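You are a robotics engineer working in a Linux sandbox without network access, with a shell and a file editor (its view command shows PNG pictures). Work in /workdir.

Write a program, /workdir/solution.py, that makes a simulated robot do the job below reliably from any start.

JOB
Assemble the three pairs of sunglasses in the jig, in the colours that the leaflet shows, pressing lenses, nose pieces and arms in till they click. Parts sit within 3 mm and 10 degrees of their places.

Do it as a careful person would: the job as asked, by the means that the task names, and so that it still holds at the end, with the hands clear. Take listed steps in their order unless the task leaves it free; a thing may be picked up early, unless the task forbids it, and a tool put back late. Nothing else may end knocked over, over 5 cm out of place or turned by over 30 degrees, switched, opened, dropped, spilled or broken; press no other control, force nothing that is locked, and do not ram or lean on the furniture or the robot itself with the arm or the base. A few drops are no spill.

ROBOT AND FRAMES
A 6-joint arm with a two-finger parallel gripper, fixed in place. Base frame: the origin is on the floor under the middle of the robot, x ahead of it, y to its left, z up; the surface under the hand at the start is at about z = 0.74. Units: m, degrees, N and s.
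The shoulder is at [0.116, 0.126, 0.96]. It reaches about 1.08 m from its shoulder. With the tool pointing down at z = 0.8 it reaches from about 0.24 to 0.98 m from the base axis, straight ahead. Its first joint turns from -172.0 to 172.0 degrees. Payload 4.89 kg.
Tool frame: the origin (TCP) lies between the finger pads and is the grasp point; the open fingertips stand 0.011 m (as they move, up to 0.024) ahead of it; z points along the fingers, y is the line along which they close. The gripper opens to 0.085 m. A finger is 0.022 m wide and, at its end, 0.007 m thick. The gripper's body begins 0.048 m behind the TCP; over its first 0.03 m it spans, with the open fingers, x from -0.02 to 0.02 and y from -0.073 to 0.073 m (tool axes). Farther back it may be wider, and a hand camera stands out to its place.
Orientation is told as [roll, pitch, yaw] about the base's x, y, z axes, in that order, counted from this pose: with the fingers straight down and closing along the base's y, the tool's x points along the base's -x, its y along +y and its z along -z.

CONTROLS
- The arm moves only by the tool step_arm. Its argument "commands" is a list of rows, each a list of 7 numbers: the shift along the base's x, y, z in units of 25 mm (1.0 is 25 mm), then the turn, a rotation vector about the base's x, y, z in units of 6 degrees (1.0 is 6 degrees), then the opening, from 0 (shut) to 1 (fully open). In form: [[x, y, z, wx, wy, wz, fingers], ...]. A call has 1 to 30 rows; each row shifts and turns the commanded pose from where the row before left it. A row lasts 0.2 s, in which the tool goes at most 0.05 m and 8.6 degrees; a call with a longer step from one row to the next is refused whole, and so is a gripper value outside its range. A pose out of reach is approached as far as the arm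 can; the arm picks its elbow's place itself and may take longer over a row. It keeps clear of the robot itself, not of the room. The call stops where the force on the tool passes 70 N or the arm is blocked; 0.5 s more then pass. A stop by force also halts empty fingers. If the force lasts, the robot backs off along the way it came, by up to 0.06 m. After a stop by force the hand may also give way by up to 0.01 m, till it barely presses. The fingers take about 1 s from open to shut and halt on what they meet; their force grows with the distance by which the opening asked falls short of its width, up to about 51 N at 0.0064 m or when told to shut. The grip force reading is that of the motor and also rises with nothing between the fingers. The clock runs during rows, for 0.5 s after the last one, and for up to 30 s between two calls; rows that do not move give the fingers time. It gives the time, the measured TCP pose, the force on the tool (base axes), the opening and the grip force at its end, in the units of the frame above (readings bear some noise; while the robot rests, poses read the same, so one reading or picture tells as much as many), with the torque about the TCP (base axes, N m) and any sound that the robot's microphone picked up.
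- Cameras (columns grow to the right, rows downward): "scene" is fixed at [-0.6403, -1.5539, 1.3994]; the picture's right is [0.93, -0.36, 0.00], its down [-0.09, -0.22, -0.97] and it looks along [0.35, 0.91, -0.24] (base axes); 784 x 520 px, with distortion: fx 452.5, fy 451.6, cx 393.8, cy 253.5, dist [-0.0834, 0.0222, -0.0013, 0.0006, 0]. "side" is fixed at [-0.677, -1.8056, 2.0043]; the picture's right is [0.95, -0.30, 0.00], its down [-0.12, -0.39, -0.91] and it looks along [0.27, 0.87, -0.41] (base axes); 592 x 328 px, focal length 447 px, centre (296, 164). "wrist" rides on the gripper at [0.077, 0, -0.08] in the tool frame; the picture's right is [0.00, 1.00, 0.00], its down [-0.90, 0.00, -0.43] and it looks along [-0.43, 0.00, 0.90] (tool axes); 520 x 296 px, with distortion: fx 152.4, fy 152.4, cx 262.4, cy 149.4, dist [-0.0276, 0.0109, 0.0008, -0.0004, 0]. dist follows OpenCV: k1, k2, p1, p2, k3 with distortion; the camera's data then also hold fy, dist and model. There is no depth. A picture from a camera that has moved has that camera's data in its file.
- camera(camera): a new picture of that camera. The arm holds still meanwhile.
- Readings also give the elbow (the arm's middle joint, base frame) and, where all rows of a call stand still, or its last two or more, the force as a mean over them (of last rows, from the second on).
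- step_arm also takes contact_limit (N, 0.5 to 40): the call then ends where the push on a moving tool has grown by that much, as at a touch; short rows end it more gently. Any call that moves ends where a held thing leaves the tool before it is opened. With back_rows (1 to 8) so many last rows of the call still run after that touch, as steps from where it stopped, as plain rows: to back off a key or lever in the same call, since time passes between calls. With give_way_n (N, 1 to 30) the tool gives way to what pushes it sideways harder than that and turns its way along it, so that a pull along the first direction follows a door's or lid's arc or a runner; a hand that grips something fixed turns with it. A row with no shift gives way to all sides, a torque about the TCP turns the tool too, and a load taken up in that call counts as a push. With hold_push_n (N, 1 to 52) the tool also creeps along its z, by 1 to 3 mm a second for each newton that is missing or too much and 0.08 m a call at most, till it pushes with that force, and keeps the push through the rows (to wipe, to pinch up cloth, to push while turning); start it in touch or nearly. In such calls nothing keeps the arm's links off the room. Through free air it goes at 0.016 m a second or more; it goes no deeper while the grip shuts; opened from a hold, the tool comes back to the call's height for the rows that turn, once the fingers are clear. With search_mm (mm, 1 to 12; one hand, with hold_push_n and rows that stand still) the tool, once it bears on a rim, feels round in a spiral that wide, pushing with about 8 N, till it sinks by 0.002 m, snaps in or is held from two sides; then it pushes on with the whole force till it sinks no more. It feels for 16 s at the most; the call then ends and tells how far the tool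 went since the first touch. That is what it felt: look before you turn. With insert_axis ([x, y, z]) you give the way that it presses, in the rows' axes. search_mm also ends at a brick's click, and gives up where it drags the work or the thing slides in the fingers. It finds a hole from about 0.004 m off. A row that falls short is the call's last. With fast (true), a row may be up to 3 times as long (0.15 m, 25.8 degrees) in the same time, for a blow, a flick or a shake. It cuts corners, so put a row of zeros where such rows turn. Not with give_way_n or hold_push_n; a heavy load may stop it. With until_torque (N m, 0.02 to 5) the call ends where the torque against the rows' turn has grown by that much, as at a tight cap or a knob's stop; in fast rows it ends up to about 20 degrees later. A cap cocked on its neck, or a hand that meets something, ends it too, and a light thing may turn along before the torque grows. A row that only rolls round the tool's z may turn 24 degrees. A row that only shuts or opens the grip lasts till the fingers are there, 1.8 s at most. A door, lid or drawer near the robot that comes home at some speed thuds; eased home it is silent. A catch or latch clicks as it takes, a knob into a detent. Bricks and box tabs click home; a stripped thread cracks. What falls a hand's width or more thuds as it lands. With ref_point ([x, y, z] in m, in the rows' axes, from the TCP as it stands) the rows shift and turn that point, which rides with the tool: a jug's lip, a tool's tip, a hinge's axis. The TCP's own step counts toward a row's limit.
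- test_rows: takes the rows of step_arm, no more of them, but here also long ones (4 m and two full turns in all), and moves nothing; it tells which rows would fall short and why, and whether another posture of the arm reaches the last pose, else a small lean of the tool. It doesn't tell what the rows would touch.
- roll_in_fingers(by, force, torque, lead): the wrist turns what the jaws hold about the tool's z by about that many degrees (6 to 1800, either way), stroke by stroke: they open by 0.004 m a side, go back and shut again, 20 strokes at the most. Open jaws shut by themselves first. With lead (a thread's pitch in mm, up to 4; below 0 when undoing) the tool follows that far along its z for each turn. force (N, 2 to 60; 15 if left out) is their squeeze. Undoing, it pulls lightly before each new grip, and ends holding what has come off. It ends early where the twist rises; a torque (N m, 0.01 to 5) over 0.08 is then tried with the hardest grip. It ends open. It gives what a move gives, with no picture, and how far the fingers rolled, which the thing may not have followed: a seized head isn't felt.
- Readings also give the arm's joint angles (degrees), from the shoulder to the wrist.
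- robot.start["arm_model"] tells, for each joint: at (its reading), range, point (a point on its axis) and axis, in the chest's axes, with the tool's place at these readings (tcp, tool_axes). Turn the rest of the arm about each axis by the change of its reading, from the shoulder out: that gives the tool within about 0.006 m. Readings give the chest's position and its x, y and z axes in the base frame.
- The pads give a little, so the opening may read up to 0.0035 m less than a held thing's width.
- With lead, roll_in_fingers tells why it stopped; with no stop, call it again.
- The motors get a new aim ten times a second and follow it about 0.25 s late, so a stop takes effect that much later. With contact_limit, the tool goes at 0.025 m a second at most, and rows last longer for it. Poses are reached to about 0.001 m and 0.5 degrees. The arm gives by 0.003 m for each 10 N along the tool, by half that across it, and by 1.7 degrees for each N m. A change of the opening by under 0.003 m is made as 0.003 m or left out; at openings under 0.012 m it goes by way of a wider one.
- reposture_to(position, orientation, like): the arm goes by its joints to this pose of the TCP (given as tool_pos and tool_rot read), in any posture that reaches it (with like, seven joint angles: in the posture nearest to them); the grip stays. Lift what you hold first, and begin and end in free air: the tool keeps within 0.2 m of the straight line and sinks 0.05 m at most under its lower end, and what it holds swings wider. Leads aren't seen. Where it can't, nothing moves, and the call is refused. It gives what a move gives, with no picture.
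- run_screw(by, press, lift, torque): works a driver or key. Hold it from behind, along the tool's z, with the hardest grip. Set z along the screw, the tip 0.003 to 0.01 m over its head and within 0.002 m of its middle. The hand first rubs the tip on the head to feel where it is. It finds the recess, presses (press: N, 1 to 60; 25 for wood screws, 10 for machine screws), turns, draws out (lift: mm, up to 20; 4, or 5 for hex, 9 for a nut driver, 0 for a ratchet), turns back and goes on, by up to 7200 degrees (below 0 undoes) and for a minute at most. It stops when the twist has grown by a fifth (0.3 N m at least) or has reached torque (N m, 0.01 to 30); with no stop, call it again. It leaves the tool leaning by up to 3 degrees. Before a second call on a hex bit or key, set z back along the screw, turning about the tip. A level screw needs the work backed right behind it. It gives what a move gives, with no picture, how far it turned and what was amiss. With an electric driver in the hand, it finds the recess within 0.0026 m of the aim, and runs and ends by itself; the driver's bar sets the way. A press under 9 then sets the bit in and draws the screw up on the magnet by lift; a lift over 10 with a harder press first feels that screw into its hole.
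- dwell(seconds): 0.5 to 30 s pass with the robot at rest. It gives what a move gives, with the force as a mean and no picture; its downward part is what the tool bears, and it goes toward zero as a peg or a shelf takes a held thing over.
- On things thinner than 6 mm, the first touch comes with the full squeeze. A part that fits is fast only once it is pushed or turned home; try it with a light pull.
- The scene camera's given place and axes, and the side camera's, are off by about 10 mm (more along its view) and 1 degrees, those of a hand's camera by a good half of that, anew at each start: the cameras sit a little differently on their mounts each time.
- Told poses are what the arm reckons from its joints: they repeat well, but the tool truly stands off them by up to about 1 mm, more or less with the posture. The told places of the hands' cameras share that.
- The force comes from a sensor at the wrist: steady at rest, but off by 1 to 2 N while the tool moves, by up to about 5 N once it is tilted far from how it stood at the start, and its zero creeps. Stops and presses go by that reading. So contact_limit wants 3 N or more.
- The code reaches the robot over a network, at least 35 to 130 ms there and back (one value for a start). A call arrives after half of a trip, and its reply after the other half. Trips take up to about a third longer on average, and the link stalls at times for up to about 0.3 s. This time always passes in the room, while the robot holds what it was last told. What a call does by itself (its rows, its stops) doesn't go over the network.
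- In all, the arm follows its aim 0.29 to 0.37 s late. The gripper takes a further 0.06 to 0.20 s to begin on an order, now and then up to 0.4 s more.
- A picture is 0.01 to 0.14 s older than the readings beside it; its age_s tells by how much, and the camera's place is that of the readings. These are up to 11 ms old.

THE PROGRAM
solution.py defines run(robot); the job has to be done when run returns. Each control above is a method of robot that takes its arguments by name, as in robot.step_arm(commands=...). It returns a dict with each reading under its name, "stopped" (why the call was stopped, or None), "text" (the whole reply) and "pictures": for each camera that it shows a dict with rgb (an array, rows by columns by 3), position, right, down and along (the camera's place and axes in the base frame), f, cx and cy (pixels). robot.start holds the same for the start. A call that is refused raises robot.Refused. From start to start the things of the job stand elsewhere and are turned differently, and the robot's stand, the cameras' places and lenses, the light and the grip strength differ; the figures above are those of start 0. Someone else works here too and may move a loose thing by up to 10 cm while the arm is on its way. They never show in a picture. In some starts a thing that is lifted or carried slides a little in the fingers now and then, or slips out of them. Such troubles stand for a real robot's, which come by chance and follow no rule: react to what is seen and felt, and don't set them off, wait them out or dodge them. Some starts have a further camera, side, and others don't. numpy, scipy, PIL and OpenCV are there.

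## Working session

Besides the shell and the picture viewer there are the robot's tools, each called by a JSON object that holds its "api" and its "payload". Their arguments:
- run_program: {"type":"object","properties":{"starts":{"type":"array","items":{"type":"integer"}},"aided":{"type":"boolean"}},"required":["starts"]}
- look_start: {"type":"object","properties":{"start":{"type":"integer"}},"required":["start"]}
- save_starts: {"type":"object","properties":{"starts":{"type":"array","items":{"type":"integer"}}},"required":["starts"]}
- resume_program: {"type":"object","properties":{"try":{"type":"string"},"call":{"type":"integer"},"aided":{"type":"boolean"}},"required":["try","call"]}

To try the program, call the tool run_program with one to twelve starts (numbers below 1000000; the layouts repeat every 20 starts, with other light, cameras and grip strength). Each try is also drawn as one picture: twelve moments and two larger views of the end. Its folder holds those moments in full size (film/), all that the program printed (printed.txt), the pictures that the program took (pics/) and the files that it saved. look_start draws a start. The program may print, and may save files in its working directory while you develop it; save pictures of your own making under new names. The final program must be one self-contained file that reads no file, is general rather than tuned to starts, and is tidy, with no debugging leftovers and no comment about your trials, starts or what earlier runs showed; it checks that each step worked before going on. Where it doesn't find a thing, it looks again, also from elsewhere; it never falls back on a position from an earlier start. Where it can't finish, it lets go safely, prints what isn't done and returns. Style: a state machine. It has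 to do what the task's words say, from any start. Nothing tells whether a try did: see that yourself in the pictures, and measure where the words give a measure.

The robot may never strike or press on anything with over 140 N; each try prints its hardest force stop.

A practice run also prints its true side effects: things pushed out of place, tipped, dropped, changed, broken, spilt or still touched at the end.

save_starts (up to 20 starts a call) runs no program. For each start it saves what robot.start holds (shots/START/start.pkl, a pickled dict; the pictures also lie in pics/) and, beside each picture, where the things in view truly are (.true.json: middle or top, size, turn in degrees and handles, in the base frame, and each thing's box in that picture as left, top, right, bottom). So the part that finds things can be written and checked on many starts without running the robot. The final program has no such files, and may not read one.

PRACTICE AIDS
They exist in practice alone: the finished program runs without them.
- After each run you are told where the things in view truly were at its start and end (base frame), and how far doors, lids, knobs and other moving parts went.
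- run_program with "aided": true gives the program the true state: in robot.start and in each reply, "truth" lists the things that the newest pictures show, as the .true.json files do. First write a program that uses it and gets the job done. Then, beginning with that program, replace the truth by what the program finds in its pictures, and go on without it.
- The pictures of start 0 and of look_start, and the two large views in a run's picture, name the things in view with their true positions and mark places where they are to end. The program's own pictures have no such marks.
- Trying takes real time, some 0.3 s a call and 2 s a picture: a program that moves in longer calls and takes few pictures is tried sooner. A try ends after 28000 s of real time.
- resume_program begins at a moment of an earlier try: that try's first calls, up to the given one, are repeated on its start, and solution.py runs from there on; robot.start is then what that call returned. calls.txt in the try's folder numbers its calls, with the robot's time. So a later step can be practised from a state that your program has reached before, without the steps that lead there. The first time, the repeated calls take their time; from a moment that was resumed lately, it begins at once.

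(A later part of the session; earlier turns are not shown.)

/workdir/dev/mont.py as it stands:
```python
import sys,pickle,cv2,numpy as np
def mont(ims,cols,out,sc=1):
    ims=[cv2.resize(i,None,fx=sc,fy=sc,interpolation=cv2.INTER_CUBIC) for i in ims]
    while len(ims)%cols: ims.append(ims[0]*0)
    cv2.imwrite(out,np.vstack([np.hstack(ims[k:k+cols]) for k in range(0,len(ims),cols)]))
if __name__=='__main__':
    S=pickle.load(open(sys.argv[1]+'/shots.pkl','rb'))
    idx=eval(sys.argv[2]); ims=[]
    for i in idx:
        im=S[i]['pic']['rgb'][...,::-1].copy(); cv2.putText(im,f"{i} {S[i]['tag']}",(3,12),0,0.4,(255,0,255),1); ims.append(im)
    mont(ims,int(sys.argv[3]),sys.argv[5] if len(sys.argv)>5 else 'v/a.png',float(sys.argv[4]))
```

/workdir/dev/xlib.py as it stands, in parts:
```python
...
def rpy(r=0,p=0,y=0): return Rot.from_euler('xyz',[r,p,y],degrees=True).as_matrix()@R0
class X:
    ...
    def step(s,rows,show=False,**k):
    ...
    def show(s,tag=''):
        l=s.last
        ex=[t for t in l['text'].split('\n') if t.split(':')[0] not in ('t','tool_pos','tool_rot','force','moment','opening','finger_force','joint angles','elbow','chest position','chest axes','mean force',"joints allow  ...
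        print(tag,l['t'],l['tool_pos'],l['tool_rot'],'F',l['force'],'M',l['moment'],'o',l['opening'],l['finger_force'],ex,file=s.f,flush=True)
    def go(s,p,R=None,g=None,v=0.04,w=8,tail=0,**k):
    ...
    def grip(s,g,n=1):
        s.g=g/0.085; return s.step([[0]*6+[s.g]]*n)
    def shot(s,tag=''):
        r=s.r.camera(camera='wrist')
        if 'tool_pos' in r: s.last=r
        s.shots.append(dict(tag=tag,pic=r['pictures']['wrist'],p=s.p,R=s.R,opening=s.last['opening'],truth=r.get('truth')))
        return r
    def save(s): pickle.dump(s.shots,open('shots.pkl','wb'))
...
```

```bash
cd /workdir && sed 's/the force on the tool changed.*got//' runs/006_start0/log.txt | cut -c1-220; cat > dev/crop.py <<'E'
import sys,pickle,cv2,numpy as np
from mont import mont
S=pickle.load(open(sys.argv[1]+'/shots.pkl','rb'))
idx=eval(sys.argv[2]); x0,x1,y0,y1=eval(sys.argv[3]); ims=[]
for i in idx:
    im=cv2.resize(S[i]['pic']['rgb'][y0:y1,x0:x1,::-1].copy(),None,fx=float(sys.argv[5]),fy=float(sys.argv[5]),interpolation=cv2.INTER_CUBIC); cv2.putText(im,f"{i} {S[i]['tag']}",(3,14),0,0.5,(255,0,255),1); ims.append(im)
mont(ims,int(sys.argv[4]),sys.argv[6] if len(sys.argv)>6 else 'v/a.png')
E
python3 dev/crop.py runs/006_start0 "range(len(S))" "(180,360,130,250)" 5 2
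```

```text
frame grip 4.7 [0.517, 0.0973, 0.7689] [0.0, -0.1, -1.0] F [-2.0, 0.7, 12.2] M [-0.02, 0.03, 0.01] o 0.004 46.0 []
lifted 5.8 [0.5169, 0.0976, 0.805] [-0.1, 0.0, -1.0] F [-0.3, -0.3, -0.1] M [0.05, -0.05, -0.01] o 0.004 46.0 []
frame down 11.8 [0.79, -0.1197, 0.7789] [0.0, 0.1, 0.0] F [0.0, -0.3, 0.6] M [0.02, -0.02, 0.01] o 0.004 45.8 ["stopped in row 9: "]
lens grip 22.2 [0.701, -0.3921, 0.7855] [0.2, 0.1, -93.2] F [0.0, -0.1, 0.5] M [0.04, -0.01, 0.0] o 0.0347 0.1 []
lifted 23.1 [0.7007, -0.392, 0.8153] [0.2, 0.1, -93.2] F [-0.5, 0.2, -0.1] M [-0.01, -0.07, 0.0] o 0.0347 0.1 []
lens down 28.7 [0.7897, -0.1541, 0.7777] [0.1, 0.1, -89.9] F [0.0, 0.0, 1.3] M [-0.02, 0.0, 0.02] o 0.0347 0.3 ["stopped in row 9: "]
lens held 29.7 [0.7898, -0.1541, 0.7777] [0.1, 0.0, -89.9] F [-0.6, 0.6, 4.4] M [-0.01, 0.09, 0.01] o 0.0347 0.3 []
lens held 30.6 [0.7899, -0.1541, 0.7776] [0.0, 0.0, -89.9] F [-1.3, 0.8, 6.6] M [0.0, 0.13, 0.01] o 0.0353 1.4 []
lens held 31.5 [0.7899, -0.1541, 0.7776] [0.0, 0.0, -89.9] F [-2.0, 1.0, 8.9] M [0.01, 0.14, 0.03] o 0.0353 1.9 []
lens held 33.1 [0.7902, -0.1542, 0.7779] [0.0, -0.1, -89.9] F [-2.4, 1.3, 13.2] M [0.0, 0.15, 0.02] o 0.032 3.7 []
lens held 34.6 [0.7907, -0.1543, 0.7778] [0.0, -0.1, -89.9] F [-1.4, 0.9, 14.3] M [0.08, 0.13, 0.01] o 0.0353 1.1 []
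lens held 35.5 [0.7904, -0.1543, 0.7782] [0.0, -0.1, -89.9] F [-2.2, 1.2, 18.0] M [0.06, 0.15, 0.02] o 0.0317 3.4 []
lens touch 45.1 [0.7895, -0.1542, 0.7742] [0.0, 0.0, -89.9] F [0.1, -0.1, 1.1] M [0.03, -0.02, -0.01] o 0.0119 0.2 ["stopped in row 14: "]
lens press 46.0 [0.7895, -0.1542, 0.7741] [0.0, 0.0, -89.9] F [-0.8, 0.0, 5.0] M [0.08, 0.02, 0.0] o 0.0119 0.0 []
lens press 47.0 [0.7895, -0.1542, 0.7741] [0.0, 0.0, -89.9] F [-1.7, 0.5, 7.3] M [0.06, 0.03, 0.01] o 0.0119 0.3 []
lens press 47.9 [0.7895, -0.1542, 0.7741] [0.0, 0.0, -89.9] F [-2.1, 0.6, 9.3] M [0.1, 0.06, -0.01] o 0.0119 0.1 []
lens press 48.8 [0.7895, -0.1542, 0.7741] [0.0, 0.0, -89.9] F [-3.3, 1.0, 13.3] M [0.11, 0.07, 0.01] o 0.0119 0.6 []
lens press 49.7 [0.7896, -0.1542, 0.7741] [0.0, -0.1, -89.9] F [-4.0, 1.3, 15.2] M [0.09, 0.09, -0.03] o 0.0125 0.3 []
lens press 50.6 [0.7896, -0.1542, 0.7741] [0.0, -0.1, -89.9] F [-5.0, 1.8, 19.4] M [0.1, 0.13, 0.0] o 0.0125 1.5 []
lens press 51.5 [0.7897, -0.1542, 0.7741] [0.0, 0.0, -89.9] F [-5.4, 2.1, 21.6] M [0.11, 0.19, -0.02] o 0.0125 1.8 []
lens press 52.4 [0.7897, -0.1542, 0.7741] [0.0, 0.0, -89.9] F [-6.6, 2.4, 25.7] M [0.15, 0.22, 0.01] o 0.0125 2.9 []
lens press 53.3 [0.7898, -0.1542, 0.7741] [0.0, -0.1, -89.9] F [-7.3, 2.5, 27.4] M [0.18, 0.26, -0.01] o 0.0129 2.7 []
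lens press 54.2 [0.7899, -0.1542, 0.7741] [-0.1, -0.1, -89.9] F [-8.3, 3.1, 31.6] M [0.15, 0.32, -0.01] o 0.0129 3.9 []
lens press 55.1 [0.7899, -0.1542, 0.7741] [-0.1, -0.1, -89.9] F [-9.0, 3.2, 33.8] M [0.19, 0.33, -0.01] o 0.0129 4.5 []
lens press 57.0 [0.7918, -0.1542, 0.774] [0.2, 0.0, -89.9] F [-4.5, 2.4, 35.5] M [0.12, 0.33, -0.01] o 0.0129 1.5 []
lens press 57.9 [0.7918, -0.1542, 0.774] [0.2, 0.0, -89.9] F [-3.7, 4.2, 38.1] M [0.11, 0.3, -0.01] o 0.0129 0.7 []
lens press 58.8 [0.7919, -0.1542, 0.774] [0.2, 0.0, -89.9] F [-4.3, 4.5, 42.2] M [0.13, 0.35, -0.01] o 0.0129 1.4 []
lens press 59.7 [0.7919, -0.1542, 0.774] [0.2, 0.0, -89.9] F [-5.1, 4.9, 44.2] M [0.13, 0.33, -0.03] o 0.0129 1.5 []
lens press 61.7 [0.7917, -0.1542, 0.7735] [0.2, 0.0, -89.9] F [-6.8, 4.1, 49.0] M [0.11, 0.45, -0.02] o 0.0182 10.3 []
lens press 62.6 [0.7916, -0.1542, 0.774] [0.2, 0.0, -89.9] F [-6.8, 5.7, 50.1] M [0.11, 0.44, -0.05] o 0.0119 5.2 []
lens touch 66.5 [0.7896, -0.1538, 0.7742] [-0.1, 0.1, -89.9] F [0.0, 0.3, 0.7] M [-0.05, 0.0, 0.01] o 0.0109 0.1 ["stopped in row 12: "]
nose grip 73.3 [0.6288, 0.3132, 0.7671] [-0.2, 0.0, -98.0] F [-0.3, 0.0, 0.5] M [0.03, -0.07, 0.02] o 0.0125 51.0 []
lifted 74.4 [0.6284, 0.3132, 0.807] [-0.3, -0.1, -98.0] F [-0.2, 0.2, -0.3] M [-0.02, -0.03, -0.01] o 0.0125 50.8 []
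nose down 81.2 [0.7959, -0.1198, 0.7864] [0.2, 0.1, -0.2] F [-0.4, -0.1, 0.4] M [0.03, -0.07, 0.01] o 0.0125 51.0 ["stopped in row 9: "]
nose press 82.1 [0.7959, -0.1198, 0.7863] [0.2, 0.1, -0.2] F [-0.8, -0.1, 2.7] M [-0.01, -0.06, 0.0] o 0.0125 51.2 []
nose press 83.0 [0.7959, -0.1195, 0.7836] [0.2, 0.1, -0.2] F [-0.2, 0.1, 0.6] M [-0.01, -0.03, 0.0] o 0.0125 51.3 []
nose press 83.9 [0.7961, -0.1195, 0.7835] [0.2, 0.0, -0.2] F [-0.8, 0.2, 4.4] M [0.0, -0.01, 0.01] o 0.0125 50.6 []
nose press 84.8 [0.7962, -0.1196, 0.7835] [0.2, 0.0, -0.2] F [-1.8, 0.2, 6.3] M [0.01, -0.01, 0.0] o 0.0125 51.2 []
nose press 85.7 [0.7963, -0.1198, 0.7834] [0.2, 0.0, -0.2] F [-2.1, 0.4, 8.6] M [0.0, 0.03, 0.01] o 0.0125 51.0 []
nose press 86.6 [0.7968, -0.12, 0.7829] [0.1, -0.2, -0.2] F [-2.4, 0.6, 11.1] M [0.0, -0.02, 0.01] o 0.0125 50.4 []
nose press 87.5 [0.7967, -0.12, 0.7828] [0.1, -0.3, -0.2] F [-2.1, 0.7, 13.7] M [-0.01, -0.03, 0.02] o 0.0125 51.0 []
nose press 88.4 [0.7967, -0.12, 0.7828] [0.1, -0.3, -0.2] F [-2.6, 0.9, 15.9] M [-0.01, -0.02, 0.02] o 0.0125 50.8 []
nose press 89.3 [0.7967, -0.12, 0.7827] [0.1, -0.3, -0.2] F [-3.8, 1.3, 19.6] M [0.0, 0.0, 0.02] o 0.0125 50.4 []
nose press 90.5 [0.7965, -0.1201, 0.7813] [0.1, -0.1, 0.1] F [-6.3, 1.8, 20.9] M [0.08, 0.16, -0.07] o 0.0125 50.8 ['heard: snap']
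nose press 91.5 [0.7965, -0.1201, 0.7813] [0.1, -0.1, 0.0] F [-6.8, 2.4, 22.3] M [0.06, 0.2, -0.01] o 0.0125 50.8 []
nose press 92.3 [0.7965, -0.1201, 0.7813] [0.0, -0.1, 0.0] F [-8.0, 2.5, 26.3] M [0.09, 0.23, -0.01] o 0.0119 50.2 []
nose press 93.2 [0.7965, -0.1201, 0.7804] [0.0, -0.2, 0.0] F [-7.7, 2.9, 27.3] M [0.05, 0.22, -0.02] o 0.0119 50.3 []
nose press 94.2 [0.7967, -0.1202, 0.779] [0.0, -0.3, 0.0] F [-5.8, 2.6, 27.5] M [-0.03, 0.13, -0.01] o 0.0119 50.3 []
nose press 95.1 [0.7967, -0.1202, 0.7789] [0.0, -0.3, 0.0] F [-6.3, 2.4, 29.9] M [-0.01, 0.14, -0.02] o 0.0119 50.1 []
nose press 96.0 [0.7967, -0.1202, 0.7788] [0.0, -0.3, 0.0] F [-8.7, 2.9, 34.9] M [0.02, 0.18, 0.0] o 0.0119 51.1 []
nose press 96.9 [0.7967, -0.1202, 0.7788] [-0.1, -0.3, 0.0] F [-8.3, 3.1, 35.8] M [0.0, 0.19, 0.0] o 0.0119 50.1 []
nose press 97.8 [0.7967, -0.1202, 0.7788] [-0.1, -0.3, 0.0] F [-9.3, 3.4, 39.9] M [0.01, 0.23, 0.0] o 0.0119 51.1 []
nose press 98.7 [0.7967, -0.1202, 0.7788] [-0.1, -0.3, 0.0] F [-10.1, 3.4, 41.9] M [0.05, 0.23, -0.01] o 0.0119 50.9 []
nose press 99.6 [0.7966, -0.1202, 0.7788] [-0.1, -0.4, 0.1] F [-11.3, 3.8, 46.1] M [0.05, 0.24, 0.01] o 0.0119 50.9 []
nose press 100.5 [0.7966, -0.1202, 0.7788] [-0.1, -0.4, 0.1] F [-11.8, 4.1, 48.1] M [0.05, 0.24, 0.01] o 0.0119 50.6 []
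nose press 101.4 [0.7966, -0.1202, 0.7788] [-0.1, -0.4, 0.1] F [-13.1, 4.4, 51.9] M [0.08, 0.25, -0.01] o 0.0119 50.9 []
arm grip 111.7 [0.6403, -0.5029, 0.8481] [0.1, -2.0, 90.1] F [-1.8, 2.0, 13.3] M [0.03, 0.06, 0.01] o 0.004 46.9 []
lifted 112.8 [0.6404, -0.5029, 0.8913] [0.1, -2.2, 90.0] F [-0.3, 0.4, 0.1] M [-0.04, -0.06, 0.01] o 0.004 46.6 []
arm down 123.5 [0.7985, -0.187, 0.8584] [0.2, -0.2, 0.3] F [-0.4, 0.3, 0.8] M [-0.05, -0.08, 0.01] o 0.004 46.8 ["stopped in row 10: "]
arm press 124.4 [0.7985, -0.1871, 0.8583] [0.2, -0.2, 0.3] F [-0.4, 0.4, 4.2] M [-0.05, 0.0, 0.0] o 0.004 47.6 []
arm press 125.3 [0.7987, -0.1871, 0.8582] [0.2, -0.2, 0.3] F [-0.8, 0.6, 6.3] M [-0.02, 0.04, 0.02] o 0.004 46.9 []
arm press 126.2 [0.7987, -0.1872, 0.8582] [0.2, -0.1, 0.3] F [-1.5, 0.7, 8.0] M [0.01, 0.06, 0.02] o 0.004 47.3 []
arm press 127.3 [0.7989, -0.1874, 0.8581] [0.2, -0.1, 0.3] F [-2.0, 1.0, 11.7] M [0.02, 0.16, 0.02] o 0.004 46.8 []
arm press 128.2 [0.799, -0.1875, 0.8581] [0.2, 0.0, 0.3] F [-2.6, 1.6, 13.8] M [0.0, 0.19, 0.02] o 0.004 47.1 []
arm press 129.1 [0.7989, -0.1873, 0.857] [0.3, 0.0, 0.3] F [-2.3, 2.1, 15.3] M [0.01, 0.27, 0.01] o 0.004 47.2 ['heard: snap']
arm press 130.0 [0.7992, -0.1874, 0.857] [0.2, 0.1, 0.3] F [-2.9, 2.1, 17.2] M [0.04, 0.35, 0.01] o 0.004 47.2 []
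arm press 130.9 [0.7989, -0.1873, 0.857] [0.2, -0.1, 0.3] F [-1.9, 1.6, 21.0] M [0.05, 0.29, 0.0] o 0.004 46.7 []
arm press 131.8 [0.7994, -0.1875, 0.857] [0.2, 0.1, 0.3] F [-3.7, 2.4, 23.0] M [0.08, 0.38, 0.0] o 0.004 47.2 []
arm press 132.7 [0.7993, -0.1875, 0.857] [0.2, 0.0, 0.3] F [-3.0, 2.0, 26.7] M [0.07, 0.36, 0.01] o 0.004 47.0 []
arm press 133.6 [0.7994, -0.1875, 0.857] [0.2, -0.1, 0.3] F [-2.9, 2.2, 28.7] M [0.07, 0.35, 0.02] o 0.004 46.8 []
arm press 134.5 [0.7994, -0.1874, 0.857] [0.2, -0.2, 0.3] F [-3.6, 2.4, 32.4] M [0.09, 0.33, 0.03] o 0.004 46.8 []
arm press 135.4 [0.7999, -0.1874, 0.857] [0.2, -0.2, 0.3] F [-3.3, 2.6, 34.3] M [0.11, 0.33, 0.02] o 0.004 47.0 []
arm press 136.3 [0.8001, -0.1871, 0.857] [0.1, -0.4, 0.3] F [-2.8, 2.5, 37.5] M [0.07, 0.3, 0.03] o 0.004 46.7 []
arm press 137.2 [0.8003, -0.1871, 0.857] [0.1, -0.5, 0.3] F [-2.6, 2.4, 39.8] M [0.1, 0.31, 0.02] o 0.004 46.8 []
arm press 138.1 [0.8009, -0.1871, 0.8569] [0.0, -0.7, 0.3] F [-2.6, 2.7, 43.2] M [0.11, 0.28, 0.03] o 0.004 47.1 []
arm press 139.0 [0.8013, -0.1872, 0.8568] [0.1, -0.7, 0.4] F [-3.7, 2.9, 45.2] M [0.1, 0.27, 0.05] o 0.004 47.2 []
arm press 139.9 [0.8012, -0.1872, 0.8567] [0.1, -1.0, 0.4] F [-2.3, 3.0, 48.6] M [0.12, 0.21, 0.04] o 0.004 47.4 []
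arm press 140.8 [0.8017, -0.1873, 0.8554] [0.0, -1.0, 0.1] F [-2.6, 2.8, 48.1] M [0.24, 0.08, 0.09] o 0.0043 46.7 []
arm press 141.7 [0.8017, -0.1875, 0.8546] [0.0, -1.0, 0.1] F [-2.5, 4.0, 49.3] M [0.22, 0.07, 0.07] o 0.0043 47.0 []
arm press 142.6 [0.8016, -0.1877, 0.8533] [0.0, -1.0, 0.1] F [-2.5, 3.9, 50.6] M [0.29, 0.06, 0.08] o 0.0043 47.0 []
back 160.4 [0.7602, -0.5018, 0.8513] [0.1, -1.9, 89.9] F [0.6, 0.6, -1.6] M [-0.03, -0.07, 0.03] o 0.004 47.0 ["stopped in row 10: "]
```

View /workdir/v/a.png

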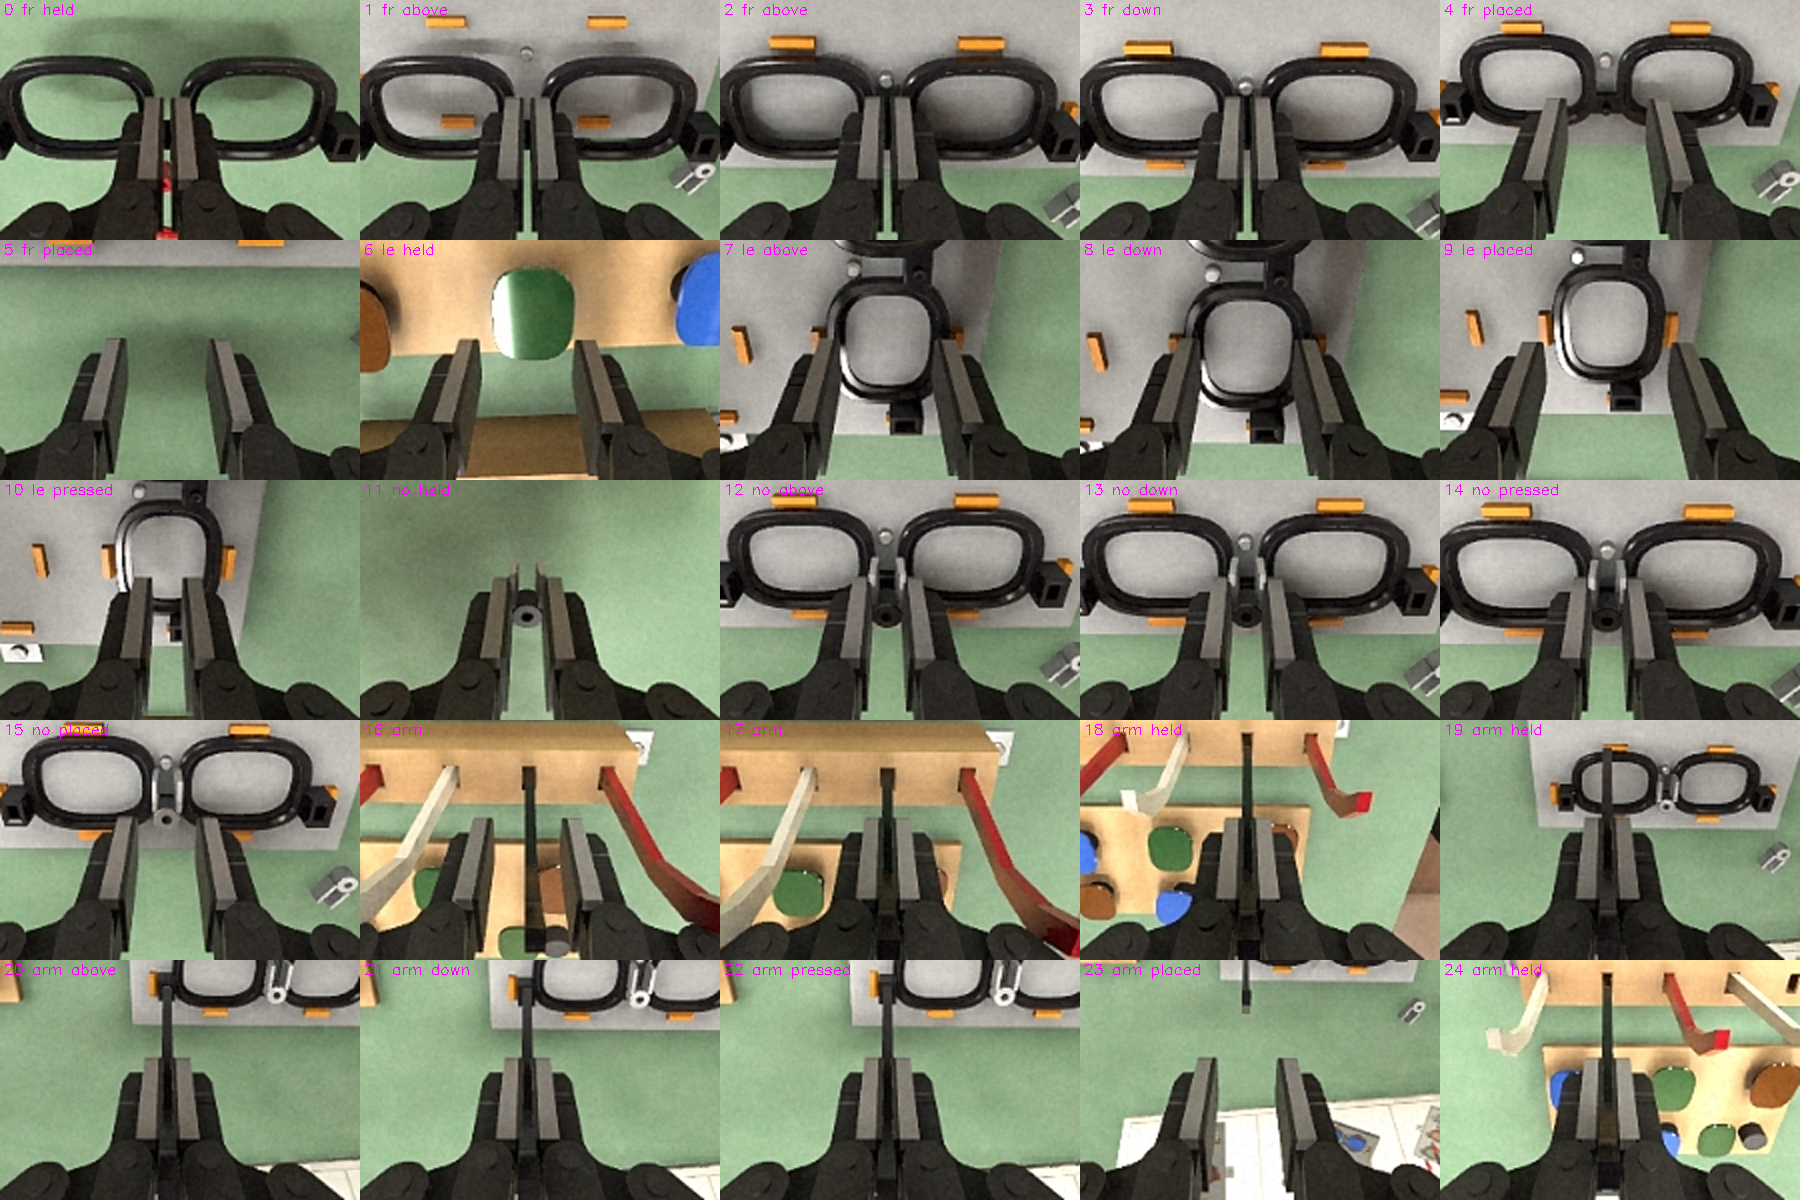

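```bash
cd /workdir && cat >> dev/xlib.py <<'E'
    def to(x,X,Y,Z,yaw=None,g=None,pitch=0,**k):
        return x.go(np.array([X,Y,Z])/1000,None if yaw is None else rpy(0,pitch,yaw),None if g is None else g/1000,**k)
    def up(x,d,**k): x.go(x.cp+[0,0,d/1000],**k)
    def down(x,d,tag):
        x.up(-d,v=0.001,contact_limit=3); x.show(tag)
    def push(x,tag,fmax,n=25):
        for i in range(n):
            x.step([[0,0,-0.12,0,0,0,x.g]]); x.show(tag)
            if x.last['force'][2]>fmax or 'snap' in x.last['text']: break
        x.go(x.p+[0,0,0.002])
E
cat dev/xlib.py - > solution.py <<'E'
def run(robot):
    x=X(robot); to=x.to; up=x.up
    # fingertip profile on the rack's end (x = 580, top 780) and on the jig's side edge
    to(660,-50,800,0,50)
    for k in range(22):
        to(640+k*1.3,-56+k*0.5,774); x.down(9,'scan')
    up(60)
    for z in (785,784,783,782):
        to(785,-323,810,-90,48); to(785,-323,z); x.grip(0.041); x.grip(0.030); x.show('lens grip %d'%z); up(6); x.show('lifted'); x.shot('held %d'%z); to(785,-323,z+0.5); x.grip(0.048); up(20); x.shot('after')
        print([t['centre'] for t in x.shots[-1]['truth'] if 'brown' in t['name']],file=x.f)
    to(647,-308,810,0,60); to(647,-308,772); x.down(8,'board'); up(1.5); x.grip(0.054); x.show('54'); x.grip(0.042); x.show('flat grip'); up(20); x.show('lifted'); x.shot('flat held')
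    to(615,-323,792); x.down(15,'post'); x.grip(0.06); up(20); x.shot('on post')
    x.save()
E
```

```text
(no output)
```

{"api": "run_program", "payload": {"starts": [0], "aided": true}}

```text
start 0: the program ran to its end; ended at 107 s after 99 calls; force stops 0; side effects: none; picture: runs/007_start0/film.png
truly, at the start (base frame, m): black frame middle [0.517, 0.097, 0.747], turned -91.0 degrees; red frame middle [0.656, 0.114, 0.747], turned 25.0 degrees; white frame middle [0.851, 0.084, 0.747], turned 99.0 degrees; green lens middle [0.647, -0.308, 0.749], turned -90.0 degrees; green lens middle [0.702, -0.392, 0.763], turned -93.0 degrees; brown lens middle [0.616, -0.396, 0.763], turned -97.0 degrees; brown lens middle [0.785, -0.322, 0.763], turned -90.0 degrees; blue lens middle [0.708, -0.315, 0.763], turned -98.0 degrees; blue lens middle [0.789, -0.388, 0.763], turned -88.0 degrees; nose piece middle [0.629, 0.316, 0.745], turned 172.0 degrees; nose piece middle [0.61, 0.367, 0.745], turned -48.0 degrees; nose piece middle [0.862, -0.021, 0.745], turned 60.0 degrees; black arm middle [0.76, -0.511, 0.814], turned 0.0 degrees; black arm middle [0.64, -0.511, 0.814], turned 0.0 degrees; red arm middle [0.6, -0.511, 0.814], turned 0.0 degrees; red arm middle [0.72, -0.511, 0.814], turned 0.0 degrees
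truly, at the end (base frame, m): black frame middle [0.517, 0.097, 0.747], turned -91.0 degrees; red frame middle [0.656, 0.114, 0.747], turned 25.0 degrees; white frame middle [0.851, 0.084, 0.747], turned 99.0 degrees; green lens middle [0.614, -0.322, 0.763], turned -90.0 degrees; green lens middle [0.702, -0.392, 0.763], turned -93.0 degrees; brown lens middle [0.616, -0.396, 0.763], turned -97.0 degrees; brown lens middle [0.812, -0.323, 0.752], turned -92.0 degrees; blue lens middle [0.708, -0.315, 0.763], turned -98.0 degrees; blue lens middle [0.789, -0.388, 0.763], turned -88.0 degrees; black arm middle [0.76, -0.511, 0.814], turned 0.0 degrees; black arm middle [0.64, -0.511, 0.814], turned 0.0 degrees; red arm middle [0.6, -0.511, 0.814], turned 0.0 degrees; red arm middle [0.72, -0.511, 0.814], turned 0.0 degrees; white arm middle [0.68, -0.511, 0.814], turned 0.0 degrees; white arm middle [0.8, -0.511, 0.814], turned 0.0 degrees
```

```bash
cd /workdir && grep scan runs/007_start0/log.txt | awk '{printf "%s %s | ", $4,$5}'; echo; grep -v scan runs/007_start0/log.txt| sed 's/the force on the tool changed.*got//'  | cut -c1-220; python3 dev/crop.py runs/007_start0 "range(len(S))" "(180,360,110,230)" 5 2
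```

```text
-0.0555, 0.7746] | -0.0552, 0.7747] | -0.0549, 0.7747] | -0.0543, 0.7745] | -0.0535, 0.7745] | -0.0531, 0.7745] | -0.0527, 0.7745] | -0.0525, 0.7748] | -0.0517, 0.7746] | -0.0516, 0.7747] | -0.0506, 0.7746] | -0.0503, 0.7748] | -0.0496, 0.7746] | -0.0492, 0.7747] | -0.0489, 0.7746] | -0.0484, 0.7747] | -0.0481, 0.7747] | -0.0469, 0.7707] | -0.0463, 0.7706] | -0.0457, 0.7706] | -0.0452, 0.7706] | -0.0448, 0.7707] | 
lens grip 785 60.3 [0.7847, -0.3217, 0.7845] [0.0, 0.3, -90.1] F [0.7, 0.2, 0.5] M [0.01, -0.02, 0.0] o 0.0304 0.3 ['stopped in row 1: the held thing left the tool; the commanded pose is now the measured one']
lifted 61.2 [0.7847, -0.3216, 0.7902] [0.0, 0.2, -90.1] F [0.0, 0.4, -0.4] M [-0.03, -0.02, 0.0] o 0.0304 0.1 []
[[0.616, -0.396, 0.763], [0.812, -0.323, 0.752]]
lens grip 784 68.7 [0.7857, -0.3233, 0.7847] [-0.1, -0.2, -90.1] F [0.6, 0.2, 2.3] M [-0.01, -0.14, -0.01] o 0.0304 0.6 []
lifted 69.6 [0.7855, -0.3233, 0.7898] [-0.2, -0.2, -90.1] F [-0.2, 0.1, -0.2] M [0.0, -0.05, 0.0] o 0.0304 0.1 []
[[0.616, -0.396, 0.763], [0.812, -0.323, 0.752]]
lens grip 783 76.8 [0.7858, -0.3227, 0.7843] [0.0, -0.2, -90.1] F [1.6, 0.1, 2.3] M [0.0, -0.11, 0.02] o 0.0304 1.2 []
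lifted 77.7 [0.7849, -0.323, 0.7888] [-0.2, -0.2, -90.1] F [-0.4, 0.1, 0.0] M [-0.01, -0.07, 0.0] o 0.0304 0.1 []
[[0.616, -0.396, 0.763], [0.812, -0.323, 0.752]]
lens grip 782 85.5 [0.7864, -0.3228, 0.7835] [0.3, -0.3, -90.1] F [2.7, 0.3, 2.5] M [-0.03, -0.16, -0.02] o 0.0307 2.1 []
lifted 86.4 [0.7852, -0.3236, 0.7876] [-0.1, -0.2, -90.1] F [-0.2, -0.2, -0.2] M [0.02, -0.05, -0.01] o 0.0304 0.1 []
[[0.616, -0.396, 0.763], [0.812, -0.323, 0.752]]
board 96.0 [0.6475, -0.3074, 0.7667] [-0.1, -0.1, 0.1] F [-0.1, 0.4, 0.9] M [-0.02, -0.01, 0.02] o 0.0604 0.0 ["stopped in row 9: "]
54 98.0 [0.6476, -0.3074, 0.7679] [-0.1, -0.1, 0.1] F [-0.2, 0.0, 0.0] M [-0.02, -0.04, 0.01] o 0.0545 0.4 []
flat grip 100.0 [0.6475, -0.3073, 0.769] [-0.1, 0.0, 0.1] F [-0.1, 0.4, 2.3] M [-0.08, 0.02, 0.02] o 0.0502 47.9 []
lifted 100.9 [0.6471, -0.3071, 0.7875] [-0.2, 0.0, 0.1] F [-0.3, 0.3, -0.6] M [-0.04, -0.06, 0.0] o 0.0502 47.6 []
post 104.9 [0.6152, -0.3223, 0.7833] [-0.2, 0.0, 0.1] F [-0.4, 0.1, 0.0] M [-0.02, -0.09, 0.01] o 0.0502 47.9 ["stopped in row 13: "]
```

View /workdir/v/a.png

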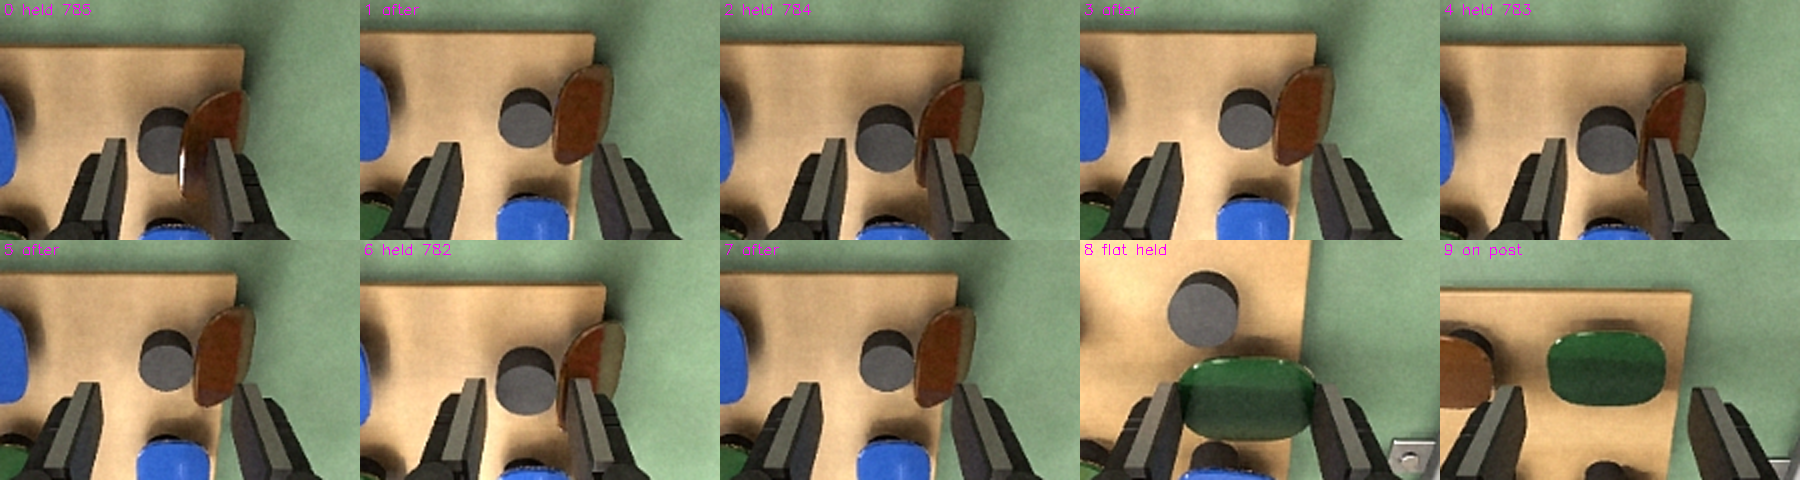

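```bash
cd /workdir && cat dev/xlib.py - > solution.py <<'E'
def run(robot):
    x=X(robot); to=x.to; up=x.up
    to(732,-86,800,0,20)
    for k in range(12):
        to(728+k*0.8,-86+2+k*0.4,779); x.down(7,'scan')
    up(40)
    # frame by the peg
    to(527,97,800,-1,14); to(527,97,769.5); x.grip(0.0); x.show('frame grip'); up(40)
    to(800,-120,805,0); to(800,-120,786); x.down(15,'frame down'); x.grip(0.014); up(40)
    a=np.radians(25); c=np.array([656,114])+10*np.array([-np.sin(a),np.cos(a)])
    to(*c,810,115,14); to(*c,769.5); x.grip(0.0); x.show('frame grip'); up(40)
    to(716,-119,805,0); to(716,-119,786); x.down(15,'frame down'); x.push('frame push',6); x.grip(0.014); up(40)
    for (X,Y,yaw,z,g,tx,ty) in [(785,-322,-90,783,30,790,-154),(702,-392,-93,785,37,790,-86),(708,-315,-98,784,36,705,-154),(616,-396,-97,782,36,705,-86)]:
        to(X,Y,815,yaw,48); to(X,Y,z); x.grip(0.041); x.grip(g/1000); x.show('lens grip %d'%z); up(30); x.show('lifted'); x.shot('held %d'%z)
        if x.last['finger_force']<3: continue
        to(tx,ty,815,-90); to(tx,ty,781); x.down(8,'lens down'); x.shot('down'); x.grip(0.044); up(20); x.shot('after')
        print([(t['centre'],t['tilt'],t['foot_top_z']) for t in x.shots[-1]['truth'] if 'lens' in t['name'] and t['centre'][1]>-0.2],file=x.f)
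        x.grip(0.012); to(tx,ty,783); x.down(10,'lens touch'); x.push('lens press',50); to(tx,ty,783); x.down(10,'lens touch'); up(20); x.shot('pressed'); up(20)
    x.save()
E
```

```text
(no output)
```

{"api": "run_program", "payload": {"starts": [0], "aided": true}}

```text
start 0: the program crashed; ended at 0 s after 0 calls; force stops 0; side effects: none; picture: runs/008_start0/film.png
truly, at the start (base frame, m): black frame middle [0.517, 0.097, 0.747], turned -91.0 degrees; red frame middle [0.656, 0.114, 0.747], turned 25.0 degrees; white frame middle [0.851, 0.084, 0.747], turned 99.0 degrees; green lens middle [0.647, -0.308, 0.749], turned -90.0 degrees; green lens middle [0.702, -0.392, 0.763], turned -93.0 degrees; brown lens middle [0.616, -0.396, 0.763], turned -97.0 degrees; brown lens middle [0.785, -0.322, 0.763], turned -90.0 degrees; blue lens middle [0.708, -0.315, 0.763], turned -98.0 degrees; blue lens middle [0.789, -0.388, 0.763], turned -88.0 degrees; nose piece middle [0.629, 0.316, 0.745], turned 172.0 degrees; nose piece middle [0.61, 0.367, 0.745], turned -48.0 degrees; nose piece middle [0.862, -0.021, 0.745], turned 60.0 degrees; black arm middle [0.76, -0.511, 0.814], turned 0.0 degrees; black arm middle [0.64, -0.511, 0.814], turned 0.0 degrees; red arm middle [0.6, -0.511, 0.814], turned 0.0 degrees; red arm middle [0.72, -0.511, 0.814], turned 0.0 degrees
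truly, at the end (base frame, m): black frame middle [0.517, 0.097, 0.747], turned -91.0 degrees; red frame middle [0.656, 0.114, 0.747], turned 25.0 degrees; white frame middle [0.851, 0.084, 0.747], turned 99.0 degrees; green lens middle [0.647, -0.308, 0.749], turned -90.0 degrees; green lens middle [0.702, -0.392, 0.763], turned -93.0 degrees; brown lens middle [0.616, -0.396, 0.763], turned -97.0 degrees; brown lens middle [0.785, -0.322, 0.763], turned -90.0 degrees; blue lens middle [0.708, -0.315, 0.763], turned -98.0 degrees; blue lens middle [0.789, -0.388, 0.763], turned -88.0 degrees; nose piece middle [0.629, 0.316, 0.745], turned 172.0 degrees; nose piece middle [0.61, 0.367, 0.745], turned -48.0 degrees; nose piece middle [0.862, -0.021, 0.745], turned 60.0 degrees; black arm middle [0.76, -0.511, 0.814], turned 0.0 degrees; black arm middle [0.64, -0.511, 0.814], turned 0.0 degrees; red arm middle [0.6, -0.511, 0.814], turned 0.0 degrees; red arm middle [0.72, -0.511, 0.814], turned 0.0 degrees
Traceback (most recent call last):
  File "solution.py", line 64, in run
    x=X(robot); to=x.to; up=x.up
      ^
UnboundLocalError: cannot access local variable 'X' where it is not associated with a value
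```

```bash
cd /workdir && grep scan runs/008_start0/log.txt | awk '{printf "%s %s %s| ", $4,$5,$11}'; echo; grep -v scan runs/008_start0/log.txt| sed 's/the force on the tool changed.*got//; s/M \[[^]]*\]//'  | cut -c1-220; python3 dev/crop.py runs/008_start0 "range(len(S))" "(200,340,110,230)" 6 2
```

```text
grep: runs/008_start0/log.txt: No such file or directory
grep: runs/008_start0/log.txt: No such file or directory
Traceback (most recent call last):
  File "/workdir/dev/crop.py", line 3, in <module>
    S=pickle.load(open(sys.argv[1]+'/shots.pkl','rb'))
                  ~~~~^^^^^^^^^^^^^^^^^^^^^^^^^^^^^^^
FileNotFoundError: [Errno 2] No such file or directory: 'runs/008_start0/shots.pkl'
```

View /workdir/v/a.png

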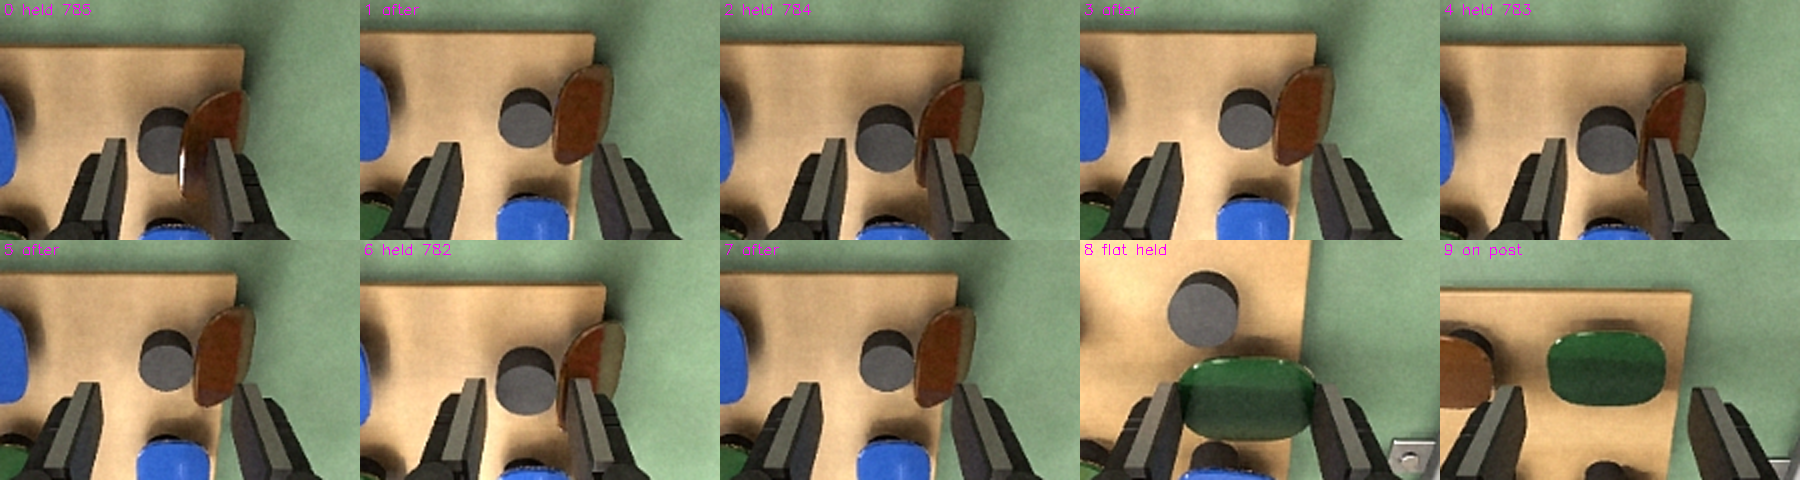

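```bash
cd /workdir && sed -i 's/for (X,Y,yaw,z,g,tx,ty)/for (px,Y,yaw,z,g,tx,ty)/; s/to(X,Y,815,yaw,48); to(X,Y,z)/to(px,Y,815,yaw,48); to(px,Y,z)/' solution.py
```

```text
(no output)
```

{"api": "run_program", "payload": {"starts": [0], "aided": true}}

```text
start 0: the program ran to its end; ended at 143 s after 117 calls; force stops 0; side effects: none; picture: runs/009_start0/film.png
truly, at the start (base frame, m): black frame middle [0.517, 0.097, 0.747], turned -91.0 degrees; red frame middle [0.656, 0.114, 0.747], turned 25.0 degrees; white frame middle [0.851, 0.084, 0.747], turned 99.0 degrees; green lens middle [0.647, -0.308, 0.749], turned -90.0 degrees; green lens middle [0.702, -0.392, 0.763], turned -93.0 degrees; brown lens middle [0.616, -0.396, 0.763], turned -97.0 degrees; brown lens middle [0.785, -0.322, 0.763], turned -90.0 degrees; blue lens middle [0.708, -0.315, 0.763], turned -98.0 degrees; blue lens middle [0.789, -0.388, 0.763], turned -88.0 degrees; nose piece middle [0.629, 0.316, 0.745], turned 172.0 degrees; nose piece middle [0.61, 0.367, 0.745], turned -48.0 degrees; nose piece middle [0.862, -0.021, 0.745], turned 60.0 degrees; black arm middle [0.76, -0.511, 0.814], turned 0.0 degrees; black arm middle [0.64, -0.511, 0.814], turned 0.0 degrees; red arm middle [0.6, -0.511, 0.814], turned 0.0 degrees; red arm middle [0.72, -0.511, 0.814], turned 0.0 degrees
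truly, at the end (base frame, m): black frame middle [0.791, -0.12, 0.757], turned -90.0 degrees; red frame middle [0.705, -0.121, 0.757], turned -90.0 degrees; white frame middle [0.851, 0.084, 0.747], turned 99.0 degrees; green lens middle [0.647, -0.308, 0.749], turned -90.0 degrees; green lens middle [0.701, -0.39, 0.763], turned -87.0 degrees; brown lens middle [0.705, -0.087, 0.754], turned -91.0 degrees; brown lens middle [0.791, -0.154, 0.754], turned -90.0 degrees; blue lens middle [0.708, -0.315, 0.763], turned -98.0 degrees; blue lens middle [0.789, -0.388, 0.763], turned -88.0 degrees; nose piece middle [0.862, -0.021, 0.745], turned 60.0 degrees; black arm middle [0.76, -0.511, 0.814], turned 0.0 degrees; black arm middle [0.64, -0.511, 0.814], turned 0.0 degrees; red arm middle [0.6, -0.511, 0.814], turned 0.0 degrees; red arm middle [0.72, -0.511, 0.814], turned 0.0 degrees; white arm middle [0.68, -0.511, 0.814], turned 0.0 degrees; white arm middle [0.8, -0.511, 0.814], turned 0.0 degrees
```

```bash
cd /workdir && grep scan runs/009_start0/log.txt | awk '{printf "%s %s %s| ", $4,$5,$11}'; echo; grep -v scan runs/009_start0/log.txt| sed 's/the force on the tool changed.*got//; s/M \[[^]]*\]//'  | cut -c1-220; python3 dev/crop.py runs/009_start0 "range(len(S))" "(200,340,110,230)" 6 2
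```

```text
-0.0841, 0.7742] 0.5,| -0.0833, 0.7774] 0.4,| -0.083, 0.7776] 0.1,| -0.0834, 0.777] -0.2,| -0.0825, 0.7778] 0.1,| -0.0818, 0.7781] 0.0,| -0.081, 0.7779] -0.4,| -0.0815, 0.7779] 0.3,| -0.0804, 0.778] -0.1,| -0.0802, 0.778] 0.4,| -0.0793, 0.7779] 0.1,| -0.0796, 0.7781] 0.5,| 
frame grip 37.2 [0.5263, 0.0968, 0.7696] [-0.2, -0.1, -1.1] F [0.1, 0.3, 0.0]  o 0.004 45.7 []
frame down 44.4 [0.7989, -0.1199, 0.7796] [-0.1, 0.0, 0.0] F [-0.3, -0.3, 0.8]  o 0.004 45.9 ["stopped in row 11: "]
frame grip 53.5 [0.6506, 0.1231, 0.7699] [0.2, 0.1, 115.0] F [0.2, 0.0, 0.4]  o 0.004 45.9 []
frame down 61.5 [0.7153, -0.1188, 0.7814] [-0.1, 0.1, 0.0] F [0.6, -0.1, 0.4]  o 0.004 46.3 ["stopped in row 9: "]
frame push 62.4 [0.7155, -0.1192, 0.7812] [-0.1, 0.1, 0.1] F [-0.9, -0.1, 6.3]  o 0.004 46.2 []
lens grip 783 73.2 [0.7841, -0.3213, 0.7831] [0.0, 0.3, -89.9] F [0.2, -0.1, 0.2]  o 0.038 49.5 []
lifted 74.1 [0.7842, -0.3213, 0.8129] [0.0, 0.2, -89.9] F [0.0, 0.2, -0.2]  o 0.038 49.4 []
lens down 78.7 [0.7892, -0.1536, 0.7779] [0.0, 0.3, -89.9] F [-0.4, 0.3, 0.8]  o 0.038 49.2 ["stopped in row 7: "]
[([0.789, -0.154, 0.754], 0, [0.752, 0.755])]
lens touch 85.3 [0.7894, -0.1536, 0.779] [0.0, 0.2, -89.9] F [0.0, 0.3, 0.6]  o 0.0125 0.0 ["stopped in row 8: "]
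lens press 86.2 [0.7894, -0.1536, 0.7789] [0.0, 0.2, -89.9] F [-1.2, 0.9, 6.0]  o 0.0125 0.0 []
lens press 87.2 [0.7895, -0.1536, 0.7788] [0.1, 0.2, -89.9] F [-3.2, 1.7, 12.3]  o 0.0125 0.8 []
lens press 88.1 [0.7896, -0.1536, 0.7786] [0.1, 0.2, -89.9] F [-4.9, 2.4, 17.9]  o 0.0129 2.3 []
lens press 89.9 [0.7896, -0.1539, 0.7776] [0.1, 0.0, -89.9] F [-3.6, 1.5, 20.6]  o 0.0109 0.0 []
lens press 90.8 [0.7895, -0.1538, 0.7775] [0.3, -0.1, -89.9] F [-4.7, 2.3, 27.5]  o 0.0116 2.1 []
lens press 91.7 [0.7895, -0.1538, 0.7774] [0.3, -0.1, -89.9] F [-5.8, 2.7, 31.6]  o 0.0116 2.8 []
lens press 92.6 [0.7895, -0.1538, 0.7773] [0.3, -0.1, -89.9] F [-7.6, 3.3, 37.8]  o 0.0119 4.5 []
lens press 94.3 [0.7904, -0.1539, 0.7775] [0.5, -0.1, -89.9] F [-9.3, 4.6, 44.5]  o 0.0106 4.6 []
lens press 95.4 [0.7905, -0.1539, 0.7774] [0.5, -0.1, -89.9] F [-10.9, 5.1, 49.8]  o 0.0109 5.9 []
lens press 96.3 [0.7905, -0.1539, 0.7774] [0.5, -0.1, -89.9] F [-12.8, 5.6, 56.0]  o 0.0109 6.0 []
lens touch 100.4 [0.7905, -0.1544, 0.7788] [0.0, 0.0, -89.9] F [-0.3, 0.8, 0.6]  o 0.0119 0.0 ["stopped in row 8: "]
lens grip 785 108.0 [0.7017, -0.3923, 0.7855] [0.1, 0.1, -93.0] F [-0.1, 0.6, 0.3]  o 0.0376 1.7 []
lifted 109.0 [0.7015, -0.3921, 0.8154] [0.1, 0.1, -93.0] F [-0.3, 0.2, 0.2]  o 0.0376 1.4 []
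lens grip 784 114.2 [0.7076, -0.3154, 0.785] [0.2, 0.0, -97.9] F [-0.9, 0.3, 3.0]  o 0.038 47.7 []
lifted 115.0 [0.7076, -0.3153, 0.8134] [0.2, 0.0, -97.9] F [-0.1, 0.2, -0.5]  o 0.0363 0.0 ['stopped in row 1: the held thing left the tool; the commanded pose is now the measured one']
lens grip 782 119.6 [0.6159, -0.396, 0.7821] [-0.2, 0.2, -96.9] F [-0.2, -0.2, 0.3]  o 0.038 16.6 []
lifted 120.5 [0.6161, -0.396, 0.812] [-0.2, 0.2, -96.9] F [-0.5, -0.1, -0.1]  o 0.038 16.8 []
lens down 125.7 [0.7048, -0.0862, 0.7779] [0.0, 0.2, -90.0] F [-0.3, 0.1, 1.1]  o 0.038 16.6 ["stopped in row 6: "]
[([0.704, -0.086, 0.755], 0, [0.753, 0.756]), ([0.791, -0.154, 0.754], 0, [0.752, 0.755])]
lens touch 132.7 [0.7049, -0.0859, 0.7806] [0.0, 0.1, -90.0] F [-0.1, 0.3, 1.2]  o 0.0116 0.1 ["stopped in row 6: "]
lens press 133.6 [0.7051, -0.086, 0.7804] [0.0, 0.1, -90.0] F [-0.9, 0.6, 6.9]  o 0.0116 0.1 []
lens press 134.5 [0.7055, -0.0862, 0.7799] [0.1, 0.1, -90.0] F [-2.1, 0.9, 13.6]  o 0.0119 0.6 []
lens press 135.4 [0.7055, -0.0863, 0.7797] [0.2, 0.0, -90.0] F [-2.5, 1.1, 20.3]  o 0.0119 0.4 []
lens press 136.3 [0.7056, -0.0863, 0.7796] [0.2, 0.0, -90.0] F [-3.2, 1.5, 24.9]  o 0.0119 1.2 []
lens press 137.2 [0.7053, -0.0863, 0.7785] [0.2, 0.1, -90.0] F [-5.5, 2.3, 29.7]  o 0.0125 3.1 ['heard: snap']
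lens touch 141.0 [0.7054, -0.0863, 0.7792] [0.0, 0.1, -90.0] F [0.0, 0.2, 0.6]  o 0.0116 0.0 ["stopped in row 7: "]
```

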